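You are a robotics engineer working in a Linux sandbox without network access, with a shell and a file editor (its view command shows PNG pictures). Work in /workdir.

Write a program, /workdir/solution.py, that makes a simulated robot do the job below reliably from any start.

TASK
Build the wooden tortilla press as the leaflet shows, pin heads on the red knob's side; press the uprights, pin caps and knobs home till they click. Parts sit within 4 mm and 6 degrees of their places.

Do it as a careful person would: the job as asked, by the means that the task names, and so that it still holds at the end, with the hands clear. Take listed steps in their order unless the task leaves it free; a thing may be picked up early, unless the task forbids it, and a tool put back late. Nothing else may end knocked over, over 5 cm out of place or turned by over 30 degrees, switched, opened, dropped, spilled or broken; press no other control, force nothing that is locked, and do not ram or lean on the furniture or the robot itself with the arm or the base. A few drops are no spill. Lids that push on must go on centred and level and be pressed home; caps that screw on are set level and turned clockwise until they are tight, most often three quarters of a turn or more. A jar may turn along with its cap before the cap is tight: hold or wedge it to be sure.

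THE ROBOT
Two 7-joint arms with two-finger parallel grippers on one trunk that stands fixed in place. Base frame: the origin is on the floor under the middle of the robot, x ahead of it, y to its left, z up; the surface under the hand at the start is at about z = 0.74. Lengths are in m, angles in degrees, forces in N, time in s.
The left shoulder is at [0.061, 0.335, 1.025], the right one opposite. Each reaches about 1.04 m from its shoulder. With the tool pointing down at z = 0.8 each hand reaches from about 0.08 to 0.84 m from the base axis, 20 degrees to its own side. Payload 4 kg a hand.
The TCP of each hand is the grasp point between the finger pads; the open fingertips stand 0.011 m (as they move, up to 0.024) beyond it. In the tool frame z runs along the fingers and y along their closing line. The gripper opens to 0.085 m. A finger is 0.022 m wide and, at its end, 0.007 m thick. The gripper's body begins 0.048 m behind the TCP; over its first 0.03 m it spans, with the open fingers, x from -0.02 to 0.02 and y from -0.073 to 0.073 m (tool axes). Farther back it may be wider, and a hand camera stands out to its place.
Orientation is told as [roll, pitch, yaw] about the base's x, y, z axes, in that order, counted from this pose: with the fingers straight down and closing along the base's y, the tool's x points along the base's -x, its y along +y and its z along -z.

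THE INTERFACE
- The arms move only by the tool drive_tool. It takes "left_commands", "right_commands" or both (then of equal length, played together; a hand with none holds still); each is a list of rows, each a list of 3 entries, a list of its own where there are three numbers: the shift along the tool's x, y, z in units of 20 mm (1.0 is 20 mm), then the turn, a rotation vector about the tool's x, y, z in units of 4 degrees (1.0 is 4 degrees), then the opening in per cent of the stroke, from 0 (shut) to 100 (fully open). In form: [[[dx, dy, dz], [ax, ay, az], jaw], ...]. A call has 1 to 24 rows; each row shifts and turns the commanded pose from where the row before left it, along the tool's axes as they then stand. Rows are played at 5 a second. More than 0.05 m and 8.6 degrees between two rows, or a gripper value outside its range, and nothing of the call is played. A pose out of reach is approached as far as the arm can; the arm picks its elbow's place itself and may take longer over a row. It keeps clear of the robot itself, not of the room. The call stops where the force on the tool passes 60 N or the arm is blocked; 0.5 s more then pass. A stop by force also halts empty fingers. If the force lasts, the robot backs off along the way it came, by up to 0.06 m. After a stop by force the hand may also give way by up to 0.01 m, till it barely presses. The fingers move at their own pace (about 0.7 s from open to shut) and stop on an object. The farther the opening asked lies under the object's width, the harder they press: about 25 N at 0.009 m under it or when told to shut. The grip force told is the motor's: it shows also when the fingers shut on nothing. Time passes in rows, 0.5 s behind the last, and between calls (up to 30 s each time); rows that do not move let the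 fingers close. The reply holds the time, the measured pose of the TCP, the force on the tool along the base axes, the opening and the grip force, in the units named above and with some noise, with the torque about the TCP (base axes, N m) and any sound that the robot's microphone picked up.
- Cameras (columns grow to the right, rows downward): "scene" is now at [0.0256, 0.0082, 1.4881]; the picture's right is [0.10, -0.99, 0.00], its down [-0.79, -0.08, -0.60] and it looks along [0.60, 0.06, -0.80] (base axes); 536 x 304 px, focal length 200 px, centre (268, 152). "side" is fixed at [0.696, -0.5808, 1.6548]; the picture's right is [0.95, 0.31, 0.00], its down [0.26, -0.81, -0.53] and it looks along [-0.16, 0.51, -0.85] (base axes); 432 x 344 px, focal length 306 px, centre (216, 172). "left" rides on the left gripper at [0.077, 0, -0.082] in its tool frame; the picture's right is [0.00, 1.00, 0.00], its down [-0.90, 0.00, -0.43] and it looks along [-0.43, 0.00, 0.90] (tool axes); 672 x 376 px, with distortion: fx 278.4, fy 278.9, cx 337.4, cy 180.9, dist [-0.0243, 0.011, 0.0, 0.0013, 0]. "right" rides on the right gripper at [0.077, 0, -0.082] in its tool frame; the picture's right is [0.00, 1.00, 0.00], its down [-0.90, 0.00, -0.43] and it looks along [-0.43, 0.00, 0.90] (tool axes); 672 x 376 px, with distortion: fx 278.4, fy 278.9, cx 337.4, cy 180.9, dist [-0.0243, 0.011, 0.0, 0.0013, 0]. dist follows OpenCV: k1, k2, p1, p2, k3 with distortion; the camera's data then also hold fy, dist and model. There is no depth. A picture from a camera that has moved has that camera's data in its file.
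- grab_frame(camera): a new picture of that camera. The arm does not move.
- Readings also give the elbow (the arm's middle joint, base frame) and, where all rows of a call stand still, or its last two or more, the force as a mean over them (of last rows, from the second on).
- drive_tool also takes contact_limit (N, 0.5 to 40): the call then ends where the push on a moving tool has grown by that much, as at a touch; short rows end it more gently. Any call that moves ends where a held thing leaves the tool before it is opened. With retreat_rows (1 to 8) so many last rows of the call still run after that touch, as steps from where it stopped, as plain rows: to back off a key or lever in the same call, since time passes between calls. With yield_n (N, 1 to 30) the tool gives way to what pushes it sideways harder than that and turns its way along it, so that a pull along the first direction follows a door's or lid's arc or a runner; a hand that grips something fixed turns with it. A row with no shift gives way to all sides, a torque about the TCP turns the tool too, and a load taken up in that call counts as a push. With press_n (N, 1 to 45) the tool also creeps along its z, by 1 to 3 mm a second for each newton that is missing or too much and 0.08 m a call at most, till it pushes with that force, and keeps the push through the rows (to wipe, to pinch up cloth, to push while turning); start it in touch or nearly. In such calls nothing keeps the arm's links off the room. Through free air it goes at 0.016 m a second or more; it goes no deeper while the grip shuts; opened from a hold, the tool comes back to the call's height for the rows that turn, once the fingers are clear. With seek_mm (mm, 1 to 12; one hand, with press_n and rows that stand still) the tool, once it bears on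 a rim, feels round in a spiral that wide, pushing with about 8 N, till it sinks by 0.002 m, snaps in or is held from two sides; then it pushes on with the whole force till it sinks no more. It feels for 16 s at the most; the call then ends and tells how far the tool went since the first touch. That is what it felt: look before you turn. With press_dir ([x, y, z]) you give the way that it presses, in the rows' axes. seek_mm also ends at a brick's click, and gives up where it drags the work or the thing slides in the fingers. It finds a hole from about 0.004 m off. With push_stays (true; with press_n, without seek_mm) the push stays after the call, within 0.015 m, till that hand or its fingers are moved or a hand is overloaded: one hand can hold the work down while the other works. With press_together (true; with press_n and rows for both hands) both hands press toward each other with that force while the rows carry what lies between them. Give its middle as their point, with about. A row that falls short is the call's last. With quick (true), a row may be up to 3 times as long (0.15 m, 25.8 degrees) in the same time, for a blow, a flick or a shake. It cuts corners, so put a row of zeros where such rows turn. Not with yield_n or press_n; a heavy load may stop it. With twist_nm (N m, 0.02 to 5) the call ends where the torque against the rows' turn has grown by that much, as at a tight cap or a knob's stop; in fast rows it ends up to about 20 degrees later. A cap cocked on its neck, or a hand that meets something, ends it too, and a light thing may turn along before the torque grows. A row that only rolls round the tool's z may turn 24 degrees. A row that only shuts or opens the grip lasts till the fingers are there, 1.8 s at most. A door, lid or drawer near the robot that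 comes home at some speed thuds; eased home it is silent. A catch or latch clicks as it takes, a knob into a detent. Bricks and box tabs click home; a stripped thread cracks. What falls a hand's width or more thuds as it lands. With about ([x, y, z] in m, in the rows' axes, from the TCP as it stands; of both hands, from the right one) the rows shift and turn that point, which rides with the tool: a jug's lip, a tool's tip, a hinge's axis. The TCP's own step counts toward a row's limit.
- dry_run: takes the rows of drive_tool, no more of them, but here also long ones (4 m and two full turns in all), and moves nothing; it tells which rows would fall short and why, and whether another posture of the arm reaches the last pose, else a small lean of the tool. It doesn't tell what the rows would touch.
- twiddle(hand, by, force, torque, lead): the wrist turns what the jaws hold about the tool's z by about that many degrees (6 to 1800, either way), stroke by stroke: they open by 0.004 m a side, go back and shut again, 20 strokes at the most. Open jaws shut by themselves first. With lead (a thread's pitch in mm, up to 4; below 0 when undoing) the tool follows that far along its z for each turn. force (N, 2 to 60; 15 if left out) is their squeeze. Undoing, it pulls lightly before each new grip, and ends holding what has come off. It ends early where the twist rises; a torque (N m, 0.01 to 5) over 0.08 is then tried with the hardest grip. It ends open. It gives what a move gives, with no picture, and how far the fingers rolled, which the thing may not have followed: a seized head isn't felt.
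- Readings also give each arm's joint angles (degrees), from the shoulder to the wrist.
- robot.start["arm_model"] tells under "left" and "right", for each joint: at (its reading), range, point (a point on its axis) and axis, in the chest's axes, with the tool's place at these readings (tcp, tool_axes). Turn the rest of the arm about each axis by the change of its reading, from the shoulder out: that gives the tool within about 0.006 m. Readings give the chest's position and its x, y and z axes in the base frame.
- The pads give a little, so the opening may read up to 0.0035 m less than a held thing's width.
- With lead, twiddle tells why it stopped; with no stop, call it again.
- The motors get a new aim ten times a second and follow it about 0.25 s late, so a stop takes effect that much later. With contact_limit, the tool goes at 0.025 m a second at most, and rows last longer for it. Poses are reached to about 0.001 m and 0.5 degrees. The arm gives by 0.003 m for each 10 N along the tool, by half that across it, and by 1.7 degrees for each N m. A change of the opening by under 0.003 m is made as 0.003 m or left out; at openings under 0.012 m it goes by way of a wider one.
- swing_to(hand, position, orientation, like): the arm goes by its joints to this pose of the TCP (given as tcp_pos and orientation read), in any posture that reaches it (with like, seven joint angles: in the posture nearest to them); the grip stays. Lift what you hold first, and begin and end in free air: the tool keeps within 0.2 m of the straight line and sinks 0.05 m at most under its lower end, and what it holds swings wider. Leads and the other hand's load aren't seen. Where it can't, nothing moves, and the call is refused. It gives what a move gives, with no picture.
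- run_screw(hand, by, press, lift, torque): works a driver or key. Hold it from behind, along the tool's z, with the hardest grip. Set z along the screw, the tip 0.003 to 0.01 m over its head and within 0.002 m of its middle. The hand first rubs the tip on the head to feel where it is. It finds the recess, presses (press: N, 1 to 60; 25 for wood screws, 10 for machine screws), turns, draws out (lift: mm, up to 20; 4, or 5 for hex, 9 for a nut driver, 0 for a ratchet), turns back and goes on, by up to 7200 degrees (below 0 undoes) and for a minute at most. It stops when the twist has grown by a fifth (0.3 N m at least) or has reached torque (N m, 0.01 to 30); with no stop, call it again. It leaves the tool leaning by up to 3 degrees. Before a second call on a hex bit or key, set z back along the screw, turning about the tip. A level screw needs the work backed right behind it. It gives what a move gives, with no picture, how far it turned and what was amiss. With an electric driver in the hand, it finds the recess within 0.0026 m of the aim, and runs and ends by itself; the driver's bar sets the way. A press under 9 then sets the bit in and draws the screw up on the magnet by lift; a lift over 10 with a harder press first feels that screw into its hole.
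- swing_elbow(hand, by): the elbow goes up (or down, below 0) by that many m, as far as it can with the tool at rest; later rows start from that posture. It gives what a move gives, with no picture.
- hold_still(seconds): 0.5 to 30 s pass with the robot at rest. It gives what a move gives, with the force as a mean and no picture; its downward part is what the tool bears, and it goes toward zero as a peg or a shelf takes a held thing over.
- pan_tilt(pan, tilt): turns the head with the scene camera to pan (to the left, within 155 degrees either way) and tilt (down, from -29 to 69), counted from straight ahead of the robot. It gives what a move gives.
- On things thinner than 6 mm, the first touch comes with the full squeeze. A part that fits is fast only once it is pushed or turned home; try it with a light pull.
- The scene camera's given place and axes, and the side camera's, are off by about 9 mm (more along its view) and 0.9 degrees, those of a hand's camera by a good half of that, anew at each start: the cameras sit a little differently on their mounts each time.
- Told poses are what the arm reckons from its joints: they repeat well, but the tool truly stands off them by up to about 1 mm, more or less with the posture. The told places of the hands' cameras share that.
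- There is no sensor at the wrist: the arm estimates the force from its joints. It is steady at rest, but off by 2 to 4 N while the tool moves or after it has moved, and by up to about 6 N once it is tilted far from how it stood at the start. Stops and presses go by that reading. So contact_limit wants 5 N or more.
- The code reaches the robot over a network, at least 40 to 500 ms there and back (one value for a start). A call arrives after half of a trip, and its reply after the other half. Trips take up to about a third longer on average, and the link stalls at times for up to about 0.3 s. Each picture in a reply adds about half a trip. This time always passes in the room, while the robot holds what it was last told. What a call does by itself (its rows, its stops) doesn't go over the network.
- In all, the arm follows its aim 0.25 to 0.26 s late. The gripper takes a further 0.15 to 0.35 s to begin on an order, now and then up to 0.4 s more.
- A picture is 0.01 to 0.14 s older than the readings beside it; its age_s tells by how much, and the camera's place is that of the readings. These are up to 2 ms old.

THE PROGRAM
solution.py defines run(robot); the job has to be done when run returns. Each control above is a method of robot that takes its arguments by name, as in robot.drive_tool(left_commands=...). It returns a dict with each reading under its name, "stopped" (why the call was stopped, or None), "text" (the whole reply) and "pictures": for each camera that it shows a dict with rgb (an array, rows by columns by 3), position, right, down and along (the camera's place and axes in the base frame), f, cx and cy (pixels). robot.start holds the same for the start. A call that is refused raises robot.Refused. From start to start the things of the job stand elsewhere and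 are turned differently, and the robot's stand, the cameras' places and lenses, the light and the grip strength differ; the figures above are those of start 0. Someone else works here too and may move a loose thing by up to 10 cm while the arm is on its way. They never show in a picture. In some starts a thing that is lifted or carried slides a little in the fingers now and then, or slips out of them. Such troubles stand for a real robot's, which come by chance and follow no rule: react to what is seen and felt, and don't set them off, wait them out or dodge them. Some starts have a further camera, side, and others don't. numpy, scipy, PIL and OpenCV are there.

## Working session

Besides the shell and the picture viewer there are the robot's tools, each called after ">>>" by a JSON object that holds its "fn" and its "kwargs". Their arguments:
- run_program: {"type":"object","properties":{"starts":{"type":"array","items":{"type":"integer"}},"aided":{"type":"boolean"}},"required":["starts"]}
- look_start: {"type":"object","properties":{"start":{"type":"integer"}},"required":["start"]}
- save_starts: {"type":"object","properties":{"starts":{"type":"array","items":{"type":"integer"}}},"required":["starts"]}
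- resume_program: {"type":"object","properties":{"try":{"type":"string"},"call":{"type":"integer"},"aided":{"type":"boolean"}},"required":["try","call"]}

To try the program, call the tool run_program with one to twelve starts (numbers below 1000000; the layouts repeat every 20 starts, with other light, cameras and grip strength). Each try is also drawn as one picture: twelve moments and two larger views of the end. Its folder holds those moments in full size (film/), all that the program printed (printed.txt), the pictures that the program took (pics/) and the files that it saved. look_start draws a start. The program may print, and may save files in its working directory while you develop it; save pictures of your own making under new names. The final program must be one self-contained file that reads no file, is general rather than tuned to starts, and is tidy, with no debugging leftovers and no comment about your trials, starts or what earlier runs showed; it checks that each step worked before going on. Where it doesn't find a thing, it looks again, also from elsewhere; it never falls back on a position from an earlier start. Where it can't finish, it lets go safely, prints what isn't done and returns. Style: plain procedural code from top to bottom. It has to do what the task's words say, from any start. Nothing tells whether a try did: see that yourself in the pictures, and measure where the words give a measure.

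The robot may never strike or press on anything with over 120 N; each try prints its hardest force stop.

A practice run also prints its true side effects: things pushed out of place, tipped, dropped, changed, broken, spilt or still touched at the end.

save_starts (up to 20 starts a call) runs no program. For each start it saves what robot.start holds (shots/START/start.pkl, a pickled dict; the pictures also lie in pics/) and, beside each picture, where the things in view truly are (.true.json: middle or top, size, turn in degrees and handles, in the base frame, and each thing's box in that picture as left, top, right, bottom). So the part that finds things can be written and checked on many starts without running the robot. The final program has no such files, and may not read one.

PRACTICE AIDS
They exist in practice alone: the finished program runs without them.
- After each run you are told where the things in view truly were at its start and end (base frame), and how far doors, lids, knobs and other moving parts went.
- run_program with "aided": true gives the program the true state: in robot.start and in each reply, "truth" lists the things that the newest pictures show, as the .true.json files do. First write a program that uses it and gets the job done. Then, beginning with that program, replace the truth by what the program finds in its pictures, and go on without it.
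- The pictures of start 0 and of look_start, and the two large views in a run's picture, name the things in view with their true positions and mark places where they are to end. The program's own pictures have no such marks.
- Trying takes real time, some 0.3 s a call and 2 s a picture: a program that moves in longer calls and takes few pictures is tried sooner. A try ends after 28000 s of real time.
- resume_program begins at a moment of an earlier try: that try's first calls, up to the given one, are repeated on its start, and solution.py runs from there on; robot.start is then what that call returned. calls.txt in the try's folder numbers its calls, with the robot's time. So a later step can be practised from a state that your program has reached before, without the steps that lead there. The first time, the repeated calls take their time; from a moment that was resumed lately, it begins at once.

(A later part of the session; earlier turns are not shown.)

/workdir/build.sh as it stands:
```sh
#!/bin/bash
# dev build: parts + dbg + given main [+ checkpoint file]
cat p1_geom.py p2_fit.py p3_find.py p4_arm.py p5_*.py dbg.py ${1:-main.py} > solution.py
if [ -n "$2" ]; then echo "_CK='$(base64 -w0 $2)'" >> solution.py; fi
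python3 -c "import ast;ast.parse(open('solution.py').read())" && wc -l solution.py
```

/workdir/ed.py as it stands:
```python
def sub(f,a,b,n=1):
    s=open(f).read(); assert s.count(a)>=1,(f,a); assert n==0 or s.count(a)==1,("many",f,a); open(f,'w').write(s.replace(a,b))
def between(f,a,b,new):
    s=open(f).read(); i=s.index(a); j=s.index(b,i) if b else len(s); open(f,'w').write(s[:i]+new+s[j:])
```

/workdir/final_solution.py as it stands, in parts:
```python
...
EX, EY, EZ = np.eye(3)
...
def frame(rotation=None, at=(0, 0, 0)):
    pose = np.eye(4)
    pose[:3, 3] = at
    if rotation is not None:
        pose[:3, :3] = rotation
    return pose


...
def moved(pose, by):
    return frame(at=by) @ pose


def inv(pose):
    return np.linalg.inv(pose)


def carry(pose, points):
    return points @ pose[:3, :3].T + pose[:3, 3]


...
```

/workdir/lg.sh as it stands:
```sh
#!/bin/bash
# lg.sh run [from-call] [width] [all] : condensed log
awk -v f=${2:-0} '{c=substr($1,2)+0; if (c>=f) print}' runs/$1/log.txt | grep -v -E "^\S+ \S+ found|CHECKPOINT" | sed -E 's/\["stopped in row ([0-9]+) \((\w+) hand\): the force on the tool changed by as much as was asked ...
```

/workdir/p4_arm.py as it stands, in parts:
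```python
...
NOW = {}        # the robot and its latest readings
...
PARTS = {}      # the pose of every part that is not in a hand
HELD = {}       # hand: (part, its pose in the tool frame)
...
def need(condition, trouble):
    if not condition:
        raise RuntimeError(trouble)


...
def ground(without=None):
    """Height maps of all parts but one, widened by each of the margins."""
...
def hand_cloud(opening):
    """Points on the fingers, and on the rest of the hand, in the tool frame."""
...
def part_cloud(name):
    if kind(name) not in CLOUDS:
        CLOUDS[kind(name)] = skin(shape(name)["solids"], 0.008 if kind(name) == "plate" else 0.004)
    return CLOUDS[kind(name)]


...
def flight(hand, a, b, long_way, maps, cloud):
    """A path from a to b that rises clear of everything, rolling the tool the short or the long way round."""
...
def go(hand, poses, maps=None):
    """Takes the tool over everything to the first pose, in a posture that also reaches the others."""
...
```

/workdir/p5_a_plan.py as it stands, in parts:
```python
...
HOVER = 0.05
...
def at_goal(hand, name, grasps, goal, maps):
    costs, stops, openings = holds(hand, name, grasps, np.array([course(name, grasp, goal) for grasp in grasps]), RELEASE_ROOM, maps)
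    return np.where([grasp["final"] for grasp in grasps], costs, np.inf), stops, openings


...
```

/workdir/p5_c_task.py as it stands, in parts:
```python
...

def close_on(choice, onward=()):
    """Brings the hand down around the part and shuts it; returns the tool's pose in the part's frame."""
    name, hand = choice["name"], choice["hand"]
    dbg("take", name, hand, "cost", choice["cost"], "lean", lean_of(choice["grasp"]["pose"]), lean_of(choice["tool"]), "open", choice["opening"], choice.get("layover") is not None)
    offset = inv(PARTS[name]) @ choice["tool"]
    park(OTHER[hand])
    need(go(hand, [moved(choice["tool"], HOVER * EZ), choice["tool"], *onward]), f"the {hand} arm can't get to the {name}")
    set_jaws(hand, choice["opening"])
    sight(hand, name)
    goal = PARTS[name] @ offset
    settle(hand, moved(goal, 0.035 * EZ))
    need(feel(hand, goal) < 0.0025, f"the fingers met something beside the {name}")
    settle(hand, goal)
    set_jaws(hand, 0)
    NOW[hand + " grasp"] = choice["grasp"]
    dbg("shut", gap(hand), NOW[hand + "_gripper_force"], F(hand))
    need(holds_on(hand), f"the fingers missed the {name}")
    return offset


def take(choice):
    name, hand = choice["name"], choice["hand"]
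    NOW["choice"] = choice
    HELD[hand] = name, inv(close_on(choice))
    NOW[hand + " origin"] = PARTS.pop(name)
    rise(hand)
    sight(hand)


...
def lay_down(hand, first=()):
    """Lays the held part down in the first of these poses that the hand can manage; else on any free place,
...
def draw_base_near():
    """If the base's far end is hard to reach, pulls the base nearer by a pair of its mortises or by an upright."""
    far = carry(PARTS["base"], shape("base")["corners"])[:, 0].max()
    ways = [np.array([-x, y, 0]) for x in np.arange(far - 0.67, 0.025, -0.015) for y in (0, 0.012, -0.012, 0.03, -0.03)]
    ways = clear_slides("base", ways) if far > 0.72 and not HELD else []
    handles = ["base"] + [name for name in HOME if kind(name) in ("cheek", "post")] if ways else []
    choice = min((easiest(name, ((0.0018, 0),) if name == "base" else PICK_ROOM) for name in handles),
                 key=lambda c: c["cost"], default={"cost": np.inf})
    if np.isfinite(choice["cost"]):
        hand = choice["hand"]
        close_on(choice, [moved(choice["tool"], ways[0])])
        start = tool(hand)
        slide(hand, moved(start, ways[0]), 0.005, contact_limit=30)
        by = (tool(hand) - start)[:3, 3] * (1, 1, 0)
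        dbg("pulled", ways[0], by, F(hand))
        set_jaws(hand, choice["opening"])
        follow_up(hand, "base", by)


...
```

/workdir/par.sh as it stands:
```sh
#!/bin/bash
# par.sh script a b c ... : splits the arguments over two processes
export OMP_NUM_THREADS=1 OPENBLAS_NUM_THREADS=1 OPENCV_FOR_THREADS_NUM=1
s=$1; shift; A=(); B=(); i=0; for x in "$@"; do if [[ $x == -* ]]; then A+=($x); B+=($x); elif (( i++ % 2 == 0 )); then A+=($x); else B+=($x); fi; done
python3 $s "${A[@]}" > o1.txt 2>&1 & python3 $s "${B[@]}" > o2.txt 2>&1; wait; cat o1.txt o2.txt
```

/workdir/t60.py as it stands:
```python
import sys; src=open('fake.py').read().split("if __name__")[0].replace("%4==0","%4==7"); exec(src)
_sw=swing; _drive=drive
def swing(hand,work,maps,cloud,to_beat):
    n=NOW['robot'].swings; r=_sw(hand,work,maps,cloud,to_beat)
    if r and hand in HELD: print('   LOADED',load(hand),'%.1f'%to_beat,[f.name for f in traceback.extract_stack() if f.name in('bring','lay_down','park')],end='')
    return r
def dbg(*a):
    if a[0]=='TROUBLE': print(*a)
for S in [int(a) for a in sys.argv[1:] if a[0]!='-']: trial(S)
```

```bash
cd /workdir && cat p5_b_see.py && cat dbg.py main.py
```

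```text
# ---------------------------------------------------------------- keeping track of things

SURVEY = {"left": ((0.55, 0.40), (0.64, 0.14), (0.45, 0.22)), "right": ((0.46, -0.08), (0.66, -0.14), (0.54, -0.36))}
OVERHEAD = frame(np.array([[0, -1, 0], [-1, 0, 0], [0, 0, -1.0]]).T)
WHOLE_TABLE = np.array([SEARCH_CORNER, SEARCH_CORNER + SEARCH_SIZE])
SMALL_PARTS = (["cheek 1", "cheek 2", "post 1", "post 2"], ["long pin", "short pin"], ["cap 1", "cap 2"],
               ["red knob"], ["green knob"])
SEEN = 0.45     # the least quality of a fit that is believed
ON_TABLE = freedom((0.003, 0.003, 0.0003), (0, 0, 4))
ON_BASE = freedom((0.003, 0.003, 0.0007), (0, 0, 1.5))
FINE = freedom((0.001, 0.001, 0.0005), (0, 0, 0.3))
SEATED = freedom((0.002, 0.002, 0.001), (0.3, 0.3, 1.5))


def middle_of(name):
    return carry(PARTS[name], shape(name)["middle"])


def steadied(name, pose):
    """The pose of a loose part, let down on what it lies on, where it nearly is so: exactly level, or for a round
    part on its side, tipped till it lies lowest."""
    up, middle = np.abs(pose[2, :3]).argmax(), carry(pose, shape(name)["middle"])
    if name in BUILT or name in ("lever", "leaflet") or not (abs(pose[2, up]) > (0.99 if kind(name) in ROUND else 0.999) or lies_round(name, pose)):
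        return pose
    top = heights({n: p for n, p in PARTS.items() if name not in FLOORED and n != name and middle_of(n)[2] < middle[2]})
    if lies_round(name, pose):
        tips = np.radians(np.arange(-6, 6.1, 0.25))[:, None] * unit(np.cross(EZ, pose[:3, 2]))
        tries = np.array([twisted(pose, np.append(np.zeros(3), tip), middle) for tip in tips])
        sinks = headroom(cv2.erode(top, np.ones((5, 5))), tries, part_cloud(name))
        pose, sink = tries[sinks.argmax()], sinks.max()
    else:
        pose = twisted(pose, np.append(np.zeros(3), np.cross(pose[:3, up] / pose[2, up], EZ)), middle)
        sink = carry(pose, shape(name)["corners"])[:, 2].min() - height_at(top, middle)
    return moved(pose, -sink * EZ) if abs(sink) < 0.004 else pose


def note(name, pose):
    PARTS.update(with_riders(name, pose))
    if name in BUILT:
        BUILT[name] = inv(PARTS["base"]) @ pose


def confirm(name, views, starts=None, free=None, least=SEEN):
    """Corrects the part's pose from the views; tells whether it is there at all."""
    quality, pose = refit(name, views, world(), starts or [PARTS[name]], free)
    least *= 0.75 if name in PIN_SHAFT else 1   # steel shows its edges faintly
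    dbg("confirm", name, quality, (np.array(apart(PARTS[name], pose)) * (1000, 1)).round(1))
    if quality > least:
        note(name, pose if free is not None else steadied(name, pose))
    return quality > least


def confirm_hinged(name, views):
    """Corrects the pose of the plate or the lever, which have some play about their hinges."""
    hinge = shift(0, SLOT_Y * (name == "plate"), 0)
    starts = [PARTS[name] @ hinge @ turn(EZ, yaw) @ inv(hinge) for yaw in (0, -1.3, 1.3)]
    confirm(name, views, starts, freedom((0.001, 0.0004, 0.0003), (0, 0, 0.6), PARTS["base"][:3, :3]), 0.35)


def survey(offset):
    """Pictures of the whole table from above."""
    views = []
    for hand in [hand for hand in HANDS if hand not in HELD]:
        park(OTHER[hand])
        set_jaws(hand, STROKE)
        for x, y in SURVEY[hand]:
            if go(hand, [shift(x + offset, y - offset, TABLE["z"] + 0.41) @ OVERHEAD @ inv(MOUNT[hand])]):
                views.append(snap(hand))
    return views


def collect(names, views, zone, least, **options):
    """Finds as many of the named parts as the views show well enough."""
    names = [name for name in names if name not in world()]
    while names:
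        quality, name, pose = search(names, views, world(), zone, **options)
        if quality < least:
            break
        dbg("found", name, quality)
        note(name, steadied(name, pose))
        names.remove(name)
        if name in ("base", "block", "lever"):
            confirm(name, views, look_alikes(name, pose), least=least)


def work_zone():
    """The table without the end where other people's things lie."""
    zone = WHOLE_TABLE.copy()
    if "board" in PARTS:
        zone[1, 1] = PARTS["board"][1, 3] + 0.22
    return zone


def find_large(views):
    """Finds the base and the block, by one camera at a time, since the two may not agree yet."""
    for least in (0.5, 0.2):
        for own in filter(None, ([view for view in views if view["hand"] == hand] for hand in HANDS[::-1])):
            for name in ("base", "block"):
                collect([name], own, WHOLE_TABLE, least, reaches=(16, 10, 6, 4, 3, 2), count=2)
    need("base" in PARTS, "the base isn't found")


def find_rest(views):
    for name in ("board", "plate", "lever"):
        collect([name], views, work_zone(), 0.25, count=3)
    for names in SMALL_PARTS:
        collect(names, views, work_zone(), 0.35)


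def find_leaflet(views):
    """It stands behind the base, in the way of the arms."""
    zone = PARTS["base"][:2, 3] + np.array([(0.15, -0.25), (0.55, 0.25)])
    collect(["leaflet"], views, zone, 0.01, reaches=(14, 12, 10, 8, 6, 4, 3, 2), count=4)


def calibrate(views):
    """Corrects the cameras' seats on the hands together with the poses of the base and the block."""
    names = [name for name in ("base", "block") if name in PARTS]
    for reaches in [(24, 20, 16, 13, 8, 5, 3), (13, 13, 6, 4, 3, 2), (3, 2, 2, 1.5, 1.5, 1.5)]:
        groups = [([name], freedom((0.004, 0.004, 0), (0, 0, 1))) for name in names]
        PARTS.update(fit(views, PARTS, groups, reaches, freedom((0.004,) * 3, (0.6,) * 3))[0])


def get_bearings(offset):
    """Surveys the table, calibrates both cameras on the base and finds every part."""
    views = survey(offset)
    PARTS.clear()
    find_table(views)
    find_large(views)
    calibrate(views)
    find_leaflet(views)
    find_rest(views)
    near = []
    for hand in HANDS[::-1]:
        park(OTHER[hand])
        side = ARM[hand]["side"]
        for x, y in ((0.8, 0), (0.1, -0.8 * side), (-0.3, 0.2 * side), (0.4, 0.6 * side)):
            near += filter(None, [look(hand, middle_of("base"), 0.25, unit(np.array([x, y, -1.0])))])
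    calibrate(views + near)
    for name in [name for name in PARTS if name not in ("base", "block")]:
        del PARTS[name]
    for name in list(PARTS):
        confirm(name, views + near, look_alikes(name, PARTS[name]))
    find_leaflet(views + near)
    find_rest(views)
    need(all(refit("base", [view], PARTS, [PARTS["base"]], freedom((0.001,) * 3, (0, 0, 0.3)))[0] > SEEN for view in near),
         "the base isn't where it was")


def forget(name):
    if name in PARTS:
        LOST[name] = PARTS.pop(name)
    BUILT.pop(name, None)


def close_ups(name, spot):
    """Pictures of the spot from all round, from as near as suits the part."""
    distance = 0.16 + 0.6 * shape(name)["size"].max()
    hand = min(HANDS, key=lambda h: np.linalg.norm(spot - ARM[h]["shoulder"]))
    park(OTHER[hand])
    set_jaws(hand, STROKE)
    return list(filter(None, (look(hand, spot, distance, unit(np.array([x, y, -1.0])))
                              for x, y in ((0.9, 0), (0, 0.9), (-0.7, 0), (0, -0.9)))))


def suspects(name, views, hints):
    """Places where the part may be: hints that suit the views, spots of its colour, and where it last was."""
    maps, top = [evidence(view, shape(name)["colour"], PARTS) for view in views], heights(PARTS)
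    fits = sorted((judge(name, pose, views, maps, PARTS, (5, 4, 3, 2, 1.5), likely=True) for pose in hints), key=lambda f: -f[0])
    spots = [carry(pose, shape(name)["middle"]) for quality, _, pose in fits if quality > SEEN]
    spots += [np.append(middle, height_at(top, middle) + 0.012) for middle, _ in patches(views, maps, work_zone())[:4]]
    return spots + [carry(pose, shape(name)["middle"]) for pose in hints[:1]]


def hunt(names, views):
    """Looks closely at each place where a missing one of these parts may be, till none is missing."""
    missing, visited = [name for name in names if name not in PARTS], []
    hints = {name: ([LOST[name]] if name in LOST else []) + seats(name, PARTS) for name in missing}
    for spot in [spot for name in missing for spot in suspects(name, views, hints[name])]:
        if missing and all(np.linalg.norm(spot - other) > 0.035 for other in visited):
            visited.append(spot)
            near = close_ups(missing[0], spot)
            while missing and len(near) > 1:
                quality, name, pose = max((make_out(name, near, PARTS, spot, hints[name]) for name in missing), key=lambda f: f[0])
                if quality < 0.5:
                    break
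                note(name, steadied(name, pose))
                missing.remove(name)
                dbg("hunted", name, quality, truth_of(name))


def find_base(views):
    """Finds the base again, with all that is built on it: where it was, by its colour, or near where it was."""
    last = PARTS["base"]
    if not confirm("base", views, least=0.62):
        others = {name: pose for name, pose in PARTS.items() if name not in with_riders("base", last)}
        pose = search(["base"], views, others, work_zone(), reaches=(16, 10, 6, 4, 3, 2), count=3)[2]
        near = [last @ shift(x, y, 0) @ turn(EZ, yaw) for x, y in circle(0.018, 6) for yaw in (-5, 5)]
        need(confirm("base", views, [last] + near + look_alikes("base", last if pose is None else pose), least=0.42), "the base isn't found")


def take_stock(offset):
    """Looks over the whole table again and searches for all that isn't where it was; with a full hand, only for the base."""
    views, were = survey(offset), dict(PARTS)
    find_base(views)
    for name in set(HINGED) & set(HOME):
        confirm_hinged(name, views)
    if HELD:
        return
    for name in [name for name in PARTS if name not in ("base", "leaflet") and name not in BUILT]:
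        if not confirm(name, views, least=0.6 if name in PIN_SHAFT else 0.42):
            forget(name)
    find_large(views)
    for name in [name for name in BUILT if name not in HOME]:
        near = close_ups(name, middle_of(name))
        confirm("base", near, free=ON_BASE)
        if not confirm(name, near, [PARTS[name], were[name]], SEATED):
            forget(name)
    collect(["board"], views, work_zone(), 0.25, count=3)
    for names in (["plate"], ["lever"], *SMALL_PARTS):
        hunt(names, views)


import pickle as _pk, time as _time
_snap0, _act0 = snap, act
_LOGF = open("log.txt", "a")
np.set_printoptions(precision=4, suppress=True, linewidth=200)
_LOG = {"n": 0, "calls": 0, "tag": ""}
def dbg(*a):
    print("[%d %.0fs/%.0f]" % (_LOG["calls"], NOW.get("clock", 0), _time.process_time()), *[np.round(x, 4) if isinstance(x, (np.ndarray, float)) else x for x in a], file=_LOGF, flush=True)
def act(control, **arguments):
    _LOG["calls"] += 1
    try:
        r = _act0(control, **arguments)
    except Exception as e:
        dbg("REFUSED", control, str(e)[:200]); raise
    extra = [l for l in r["text"].split("\n") if not l.startswith(("left_", "right_", "clock", "chest", "head pan", "stops so far", "left joints", "right joints", "truth"))]
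    if control != "grab_frame" and (extra or control == "swing_to"): dbg("  ", control, {k: v for k, v in arguments.items() if "commands" not in k and k not in ("like", "position", "orientation", "press_dir")}, extra)
    return r
_dry0 = passes_dry_run
def passes_dry_run(hand, path):
    _LOG["calls"] += 1
    ok = _dry0(hand, path)
    if not ok: dbg("dry run failed", hand, path[-1][:3, 3])
    return ok
def snap(hand):
    v = _snap0(hand)
    pic = dict(NOW["pictures"][hand]); pic["rgb"] = cv2.imencode(".png", np.asarray(pic["rgb"]))[1]
    _pk.dump(dict(pic=pic, hand=hand, r={k: x for k, x in NOW.items() if k not in ("pictures", "robot", "text", "arm_model")}, parts=dict(PARTS), held=dict(HELD), built=dict(BUILT), mount=dict(MOUNT), table=dict(TABLE), call=_LOG["calls"]),
             open("v%03d_%s%s.pkl" % (_LOG["n"], hand, _LOG["tag"]), "wb"))
    v["id"] = _LOG["n"]; _LOG["n"] += 1
    return v
_NAMES={'tortilla press base':'base','press plate':'plate','press lever':'lever','hinge cheek':'cheek','lever post':'post','long pin':'long pin','short pin':'short pin','pin cap':'cap','small red knob':'red knob','large green knob':'green knob','socket block':'block','parts board':'board','leaflet':'leaflet'}
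def truth_poses(things):
    P={}
    for t in things:
        if t['name'] not in _NAMES: continue
        k=_NAMES[t['name']]; n=k
        if k in('cheek','post','cap'): n=k+(' 2' if k+' 1' in P else ' 1')
        R=turn(EZ,t['yaw'])
        if k in('cheek','post') and t['tilt']>45: R=R@turn(EY,90)
        P[n]=frame(at=t['centre'])@R@frame(at=-MODELS[k]['middle'])
    return P

def truth_err(tag=""):
    if "truth" not in NOW: return
    out=[]
    for t in NOW["truth"]:
        k=_NAMES.get(t["name"])
        W=world(); c=[(np.linalg.norm(carry(W[n],shape(n)["middle"])-t["centre"]),n) for n in W if kind(n)==k]
        if c:
            n=min(c)[1]; out.append("%s %s"%(n,((carry(W[n],shape(n)["middle"])-t["centre"])*1000).round(1)))
    dbg("est-truth",tag,"; ".join(out))
def F(h): return np.round(NOW[h+"_force"],1)
def lean_of(p): return round(float(np.degrees(np.arccos(np.clip(-p[2,2],-1,1)))))
def grip_change(here,grip,pose):
    a=inv(here)@pose; d=a@inv(grip)
    return ((d[:3,3])*1000).round(1), np.degrees(rotvec(d[:3,:3])).round(1)
def truth_of(n):
    if n is None or "truth" not in NOW: return ""
    W=world(); m=carry(W[n],shape(n)["middle"])
    c=[t for t in NOW["truth"] if _NAMES.get(t["name"])==kind(n)]
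    if not c: return n+" unseen"
    t=min(c,key=lambda t:np.linalg.norm(m-t["centre"]))
    return "%s err %s tilt %d/%d"%(n,((m-t["centre"])*1000).round(1),np.degrees(np.arccos(np.clip(W[n][2,2],-1,1))),t["tilt"])
def checkpoint(tag,**more):
    _pk.dump(dict(LOST=LOST,HOME=HOME,PARTS=PARTS,HELD=HELD,BUILT=BUILT,TABLE=TABLE,MOUNT=MOUNT,GREEN=GREEN,ARM=ARM,NOW={k:v for k,v in NOW.items() if k.endswith((" jaw"," grasp"," lifted"," origin"))},calls=_LOG["calls"],n=_LOG["n"],more=more),open("ck%04d.pkl"%_LOG["calls"],"wb")); dbg("CHECKPOINT",tag)
def restore(robot):
    import base64; d=_pk.loads(base64.b64decode(_CK))
    NOW.update(robot.start,robot=robot)
    for k in "PARTS HELD BUILT TABLE MOUNT GREEN ARM NOW".split(): globals()[k].update(d[k])
    HOME.extend(d["HOME"]); LOST.update(d.get("LOST",{}))
    _LOG["calls"]=d["calls"]; _LOG["n"]=d["n"]; return d["more"]
def rel(job,hand,name=None):
    p=inv(goal_of(job))@world()[name or HELD[hand][0]]
    return "%s %s"%((p[:3,3]*1000).round(1),np.degrees(rotvec(p[:3,:3])).round(1) if kind(name or HELD[hand][0]) in("plate","lever") else np.degrees(p[:2,2]).round(1))
def dev_start(robot, steps):
    if "_CK" in globals(): steps += restore(robot)["steps"]
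    if "_MORE" in globals(): del steps[len(HOME) + _MORE:]
    return "start"
MOST_TROUBLES = 4
```

```bash
cd /workdir && cat > e.py <<'EOF'
from ed import *
f='p5_c_task.py'
sub(f,'''def close_on(choice, onward=()):
    """Brings the hand down around the part and shuts it; returns the tool's pose in the part's frame."""''','''def close_on(choice, sequels=([],)):
    """Brings the hand down around the part, in a posture that also suits one of the sequels of poses, and shuts it.
    Returns the tool's pose in the part's frame."""''')
sub(f,'''    need(go(hand, [moved(choice["tool"], HOVER * EZ), choice["tool"], *onward]), f"the {hand} arm can't get to the {name}")''',
'''    need(any(go(hand, [moved(choice["tool"], HOVER * EZ), choice["tool"], *sequel]) for sequel in sequels),
         f"the {hand} arm can't get to the {name}")''')
sub(f,'''def take(choice):
    name, hand = choice["name"], choice["hand"]
    NOW["choice"] = choice
    HELD[hand] = name, inv(close_on(choice))''','''def carryings(choice, goal):
    """The paths along which the tool may carry the part to its goal."""
    name, hand, maps = choice["name"], choice["hand"], ground(choice["name"])
    offset, lifted = inv(PARTS[name]) @ choice["tool"], moved(choice["tool"], HOVER * EZ)
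    (waiting, inmost), = at_goal(hand, name, [{**choice["grasp"], "pose": offset}], goal, maps)[1]
    cloud = np.vstack([*hand_cloud(choice["grasp"]["width"]), carry(inv(offset), part_cloud(name))])
    paths = [flight(hand, lifted, moved(waiting, 0.025 * EZ), long_way, maps, cloud) for long_way in (False, True)]
    return [[lifted, *path, waiting, inmost] for path in paths if path]


def take(choice, sequels=()):
    name, hand = choice["name"], choice["hand"]
    NOW["choice"] = choice
    HELD[hand] = name, inv(close_on(choice, [*sequels, []]))''')
sub(f,'''close_on(choice, [moved(choice["tool"], ways[0])])''','''close_on(choice, [[moved(choice["tool"], ways[0])]])''')
sub(f,'''        else:
            take(choice)
            if choice["layover"] is None:
                return
            lay_down(choice["hand"], [choice["layover"]])''','''        elif choice["layover"] is None:
            return take(choice, carryings(choice, goal))
        else:
            take(choice)
            lay_down(choice["hand"], [choice["layover"]])''')
EOF
python3 e.py && time ./par.sh t60.py $(seq 0 19)
```

```text
START 0 The press is built.
  t=619 cpu=21 calls=345 swings=5/0 | 
START 2 The press is built.
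  t=710 cpu=29 calls=404 swings=4/0 | 
START 4    LOADED post 1 inf ['bring']The press is built.
  t=632 cpu=28 calls=350 swings=5/1 | 
START 6 The press is built.
  t=665 cpu=29 calls=374 swings=2/0 | 
START 8 The press is built.
  t=659 cpu=26 calls=366 swings=3/0 | 
START 10 The press is built.
  t=611 cpu=29 calls=344 swings=2/0 | 
START 12 The press is built.
  t=614 cpu=26 calls=343 swings=4/0 | 
START 14    LOADED post 2 inf ['bring']The press is built.
  t=622 cpu=27 calls=349 swings=5/1 | 
START 16    LOADED post 1 inf ['bring']The press is built.
  t=699 cpu=33 calls=380 swings=9/1 | 
START 18 The press is built.
  t=647 cpu=24 calls=372 swings=2/0 | 
START 1 The press is built.
  t=692 cpu=29 calls=383 swings=3/0 | 
START 3 The press is built.
  t=616 cpu=37 calls=351 swings=1/0 | 
START 5 The press is built.
  t=604 cpu=32 calls=336 swings=6/0 | 
START 7 The press is built.
  t=626 cpu=30 calls=359 swings=1/0 | 
START 9 The press is built.
  t=610 cpu=25 calls=353 swings=1/0 | 
START 11 The press is built.
  t=609 cpu=29 calls=348 swings=1/0 | 
START 13 The press is built.
  t=598 cpu=31 calls=344 swings=1/0 | 
START 15 The press is built.
  t=618 cpu=36 calls=351 swings=2/0 | 
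START 17 The press is built.
  t=613 cpu=21 calls=344 swings=2/0 | 
START 19 The press is built.
  t=634 cpu=21 calls=356 swings=4/0 | 
real	5m1.477s
user	9m37.283s
sys	0m2.213s
```

```bash
cd /workdir && sed -i 's/def close_on(choice, sequels=(\[\],)):/def close_on(choice, sequels):/' p5_c_task.py && grep -n "def close_on" p5_c_task.py && cat tr.sh && ./tr.sh '032*' 7 170
```

```text
77:def close_on(choice, sequels):
#!/bin/bash
# tr.sh pattern [before] : troubles with context
for d in runs/$1; do r=$(basename $d); echo "== $r"; ./lg.sh $r 0 ${3:-190} | grep -B${2:-5} TROUBLE; done
== 032_start47
== 032_start50
[0 0s/1] start
[31 49s/4] confirm base 0.5619 [0.2 0. ]
[68 132s/39] STEP 0 cheek
[68 132s/42] take cheek 1 right cost 2.3736 lean 90 0 open 0.05 True
[95 200s/45] take cheek 1 right cost 0.7308 lean 60 30 open 0.05 False
[109 223s/45] bring cheek 1 0.3615 0.044 59
[111 233s/46] TROUBLE the cheek 1 has slipped out of the fingers
--
[239 475s/63] bring cheek 2 0.2972 0.044 60
[255 500s/63] felt [0.1 0.1 1.5] [0.1 -0.2] [-4.9 -0.8 4.9]
[257 502s/64] base check cheek 2 0.9174
[258 505s/64] {'press_n': 36} ['heard: snap']
[258 505s/64] pressed home [-0.1 0.1 -0.9] [1.4 -0. ] [-12.4 -7.1 36.5]
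[263 512s/64] sits cheek 2 [0. -0. -0.] [-0. -0.] cheek 2 err [0.7 -0.4 -0.2] tilt 0/0
[263 512s/64] STEP 1 cheek
[263 512s/64] TROUBLE no cheek is found
[315 603s/70] make out cheek 1 [0.7838 0.5325 0.752 ] [0.34 0.3 0.29 0.28 0.27 0.26]
[324 618s/72] make out cheek 1 [0.865 0.545 0.752] [0.25 0.24 0.24 0.22 0.22 0.2 ]
[346 672s/75] make out cheek 1 [0.65 0.545 0.752] [0.3 0.29 0.28 0.27 0.27 0.26]
[365 706s/78] make out cheek 1 [0.384 -0.23 1.0087] [0. 0. 0. 0. 0. 0.]
[365 706s/78] STEP 1 cheek
[365 706s/78] TROUBLE no cheek is found
[416 792s/84] make out cheek 1 [0.7644 0.5439 0.752 ] [0.31 0.3 0.3 0.29 0.28 0.25]
[437 845s/88] make out cheek 1 [0.6351 0.55 0.752 ] [0.25 0.25 0.24 0.24 0.24 0.24]
[456 878s/91] make out cheek 1 [0.384 -0.23 1.0087] [0. 0. 0. 0. 0. 0.]
[456 878s/91] STEP 1 cheek
[456 878s/91] TROUBLE no cheek is found
[509 980s/98] make out cheek 1 [0.7702 0.5283 0.752 ] [0.37 0.35 0.34 0.34 0.32 0.32]
[530 1027s/101] make out cheek 1 [0.384 -0.23 1.0087] [0. 0. 0. 0. 0. 0.]
[530 1027s/101] STEP 1 cheek
[530 1027s/101] TROUBLE no cheek is found
== 032_start52
[303 575s/58] base check long pin 0.7137
[309 585s/58] sits long pin [-0. 0.3 10.8] [0. -0.] long pin err [0.4 0. 0.6] tilt 90/90
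[311 588s/59] poke long pin right 52 1.1719
[320 602s/59] pushed [0. 0. 0.3] [0. 0.] [3.7 -1.7 0. ]
[325 608s/59] sits long pin [0.2 0.3 0.5] [0. -0.] long pin err [0.7 0.3 0.4] tilt 90/90
[325 608s/59] STEP 4 cap
[325 608s/61] take cap 2 left cost 3.2308 lean 52 52 open 0.036 False
[341 642s/61] TROUBLE the fingers missed the cap 2
== 032_start53
== 032_start54
== 032_start56
[0 0s/1] start
[69 109s/40] STEP 0 cheek
[69 109s/40] take base left cost 0.1742 lean 0 0 open 0.035 False
[78 141s/40] {'contact_limit': 7} [touch 8]
[78 141s/40] TROUBLE the fingers met something beside the base
--
[536 753s/76] sits post 1 [-0.2 0. 0.7] [0. -1.] post 1 err [-0.2 0.6 0.6] tilt 0/0
[536 753s/76] STEP 7 post
[536 753s/78] take post 2 right cost 2.7656 lean 110 20 open 0.05 True
[561 788s/79] take post 2 left cost 0.9343 lean 45 45 open 0.05 False
[582 825s/80] grip post 2 0.5913 [-0.5 0.1 -0.5] [0.1 0.1 0. ]
[582 825s/81] bring post 2 0.2638 0.044 45
[583 828s/81] {} ['heard: thud', 'stopped in row 6 (left hand): the held thing left the tool; the commanded pose is now the measured one']
[583 828s/81] TROUBLE the left arm can't get to the place of the post 2
== 032_start57
[0 0s/1] start
[69 120s/44] STEP 0 cheek
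[69 120s/45] take base left cost 0.1245 lean 0 0 open 0.059 False
[83 164s/45] pulled [-0.0895 0. 0. ] [-0.089 -0.0006 -0. ] [4.3 -0.2 2.3]
[88 170s/48] take cheek 1 left cost 2.6194 lean 110 20 open 0.05 True
[114 206s/49] take cheek 1 left cost 0.7452 lean 45 45 open 0.05 False
[121 222s/49] confirm cheek 1 0.0 [0.2 0.1]
[121 222s/49] TROUBLE the cheek 1 isn't where it was
--
[250 391s/66] base check cheek 1 0.8618
[251 394s/66] {'press_n': 36} ['heard: snap']
[251 394s/66] pressed home [-0.6 -0.2 -2.8] [-0.8 0.1] [-4. 3.5 35.1]
[256 400s/66] sits cheek 1 [0.2 0. 0.1] [-0.8 0.1] cheek 1 err [-0.5 0.9 0.4] tilt 0/0
[256 400s/66] STEP 2 plate
[256 400s/66] take plate left cost 0.391 lean 0 0 open 0.038 False
[268 418s/66] {} ['stopped in row 3 (left hand): the held thing left the tool; the commanded pose is now the measured one']
[270 419s/66] TROUBLE the plate has slipped out of the fingers
== 032_start58
```

```bash
cd /workdir && ./lg.sh 032_start56 60 200 1 | head -40; echo; ./lg.sh 032_start52 325 200 1 | head -30; sed -n 70,80p runs/032_start56/calls.txt | cut -c1-200
```

```text
[69 109s/24] confirm base 0.9753 [0. 0.]
[69 109s/24] confirm block 0.9135 [0.1 0. ]
[69 109s/29] confirm lever 0.9043 [0.1 0.2]
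[69 109s/40] STEP 0 cheek
[69 109s/40] take base left cost 0.1742 lean 0 0 open 0.035 False
[74 134s/40] confirm base 0.9379 [0.3 0.1]
[74 134s/40] sight 14 base err [0. 0.1 0.1] tilt 0/0 
[78 141s/40] {'contact_limit': 7} [touch 8]
[78 141s/40] TROUBLE the fingers met something beside the base
[107 173s/42] confirm base 0.362 [8.7 0.4]
[107 173s/45] confirm base 0.9632 [66.7 0.6]
[107 173s/45] confirm block 0.967 [0.2 0. ]
[107 173s/45] confirm board 0.834 [0.3 0. ]
[107 173s/45] confirm plate 0.7906 [0.4 0.4]
[107 173s/45] confirm lever 0.9272 [0.7 0.2]
[107 173s/46] confirm post 1 0.8231 [0.7 1.4]
[107 173s/46] confirm post 2 0.8349 [0.6 0.7]
[107 173s/46] confirm cheek 1 0.7867 [0.6 0.2]
[107 173s/46] confirm cheek 2 0.7683 [0.5 0.2]
[107 173s/46] confirm long pin 0.8396 [1. 2.3]
[107 173s/46] confirm short pin 0.783 [1.1 0.4]
[107 173s/46] confirm cap 1 0.7382 [0.3 0.7]
[107 173s/46] confirm cap 2 0.668 [0.3 0.6]
[107 173s/46] confirm red knob 0.7499 [0.2 0.8]
[107 173s/46] confirm green knob 0.5981 [0.5 0.5]
[107 173s/46] STEP 0 cheek
[107 173s/48] take cheek 1 right cost 2.8471 lean 75 15 open 0.05 True
[112 186s/48] confirm cheek 1 0.7486 [0.4 0.2]
[112 186s/48] sight 21 cheek 1 err [-0.4 -0.5 -0. ] tilt 90/90 
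[120 198s/48] shut 0.0361 34.6 [0.4 -2.3 0.5]
[123 200s/48] grip cheek 1 0.5448 [-0.3 0. 0.3] [0. 0.2 -0.2]
[123 200s/49] sight 22 cheek 1 err [-0.4 0.3 -0.1] tilt 89/90
[128 208s/49] grip cheek 1 0.4965 [-0.2 0.1 0.4] [0.1 -0.6 0.1]
[133 214s/50] confirm cheek 1 0.7983 [0.4 0.3]
[133 214s/50] sight 24 cheek 1 err [0.2 0.6 0. ] tilt 89/90 
[133 214s/50] take cheek 1 right cost 0.7799 lean 60 30 open 0.05 False
[138 219s/50] confirm cheek 1 0.708 [0.4 0.3]
[138 219s/50] sight 25 cheek 1 err [0. 0.3 0.1] tilt 89/90 
[146 230s/50] shut 0.0361 34.8 [-0.6 -1.2 1.5]
[149 232s/50] grip cheek 1 0.6302 [0.3 0. 0.2] [0. -0.7 -0. ]

[325 608s/59] confirm base 0.7397 [0.1 0.1]
[325 608s/59] sight 47 base err [-0.5 0. -0.5] tilt 0/0 
[325 608s/59] confirm long pin 0.7678 [0.4 0. ]
[325 608s/59] sits long pin [0.2 0.3 0.5] [0. -0.] long pin err [0.7 0.3 0.4] tilt 90/90
[325 608s/59] STEP 4 cap
[325 608s/61] take cap 2 left cost 3.2308 lean 52 52 open 0.036 False
[333 628s/61] confirm cap 2 0.6867 [0.8 0. ]
[333 628s/61] sight 48 cap 2 err [-0.4 0.3 -0. ] tilt 0/0 
[341 642s/61] shut 0.0 24.9 [-0.6 -1.3 0.5]
[341 642s/61] TROUBLE the fingers missed the cap 2
[370 686s/63] confirm base 0.783 [0.3 0.1]
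[370 686s/63] confirm plate 0.6527 [0.3 0.1]
[370 686s/64] confirm block 0.9589 [0.1 0. ]
[370 686s/64] confirm board 0.777 [0.1 0. ]
[370 686s/64] confirm lever 0.9061 [0.8 0.6]
[370 686s/64] confirm post 1 0.874 [0.5 0.4]
[370 686s/64] confirm post 2 0.8348 [0.4 0.5]
[370 686s/64] confirm short pin 0.7862 [0.4 0.6]
[370 686s/64] confirm cap 1 0.8014 [0.4 1.3]
[370 686s/64] confirm red knob 0.8042 [0.5 0.5]
[370 686s/64] confirm green knob 0.658 [1.3 0.4]
[390 725s/66] confirm base 0.7868 [0.4 0.1]
[390 725s/66] confirm long pin 0.6615 [0.5 0.2]
[410 762s/69] make out cap 2 [0.5097 -0.1537 0.78 ] [0.68 0.66 0.65 0.64 0.59 0.57]
[410 762s/69] hunted cap 2 0.6761 cap 2 err [-0. -0.8 0. ] tilt 0/0
[410 762s/69] STEP 3 long pin
[415 777s/69] poke long pin left 33 1.3349
[418 780s/69] confirm base 0.7203 [0.5 0.1]
[418 780s/69] sight 63 base err [-0.3 -0.3 0.2] tilt 0/0 
[424 790s/69] pushed [0. -0. 0.1] [0. 0.] [0. -4. -1.]
70 129.1 s dry_run
71 131.5 s drive_tool
72 133.7 s drive_tool
73 134.5 s drive_tool
74 134.6 s grab_frame
75 136.0 s drive_tool
76 137.3 s drive_tool
77 138.5 s drive_tool
78 140.9 s drive_tool
79 142.4 s drive_tool
80 144.2 s drive_tool
```

```bash
cd /workdir && ./build.sh main.py
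```

```text
2542 solution.py
```

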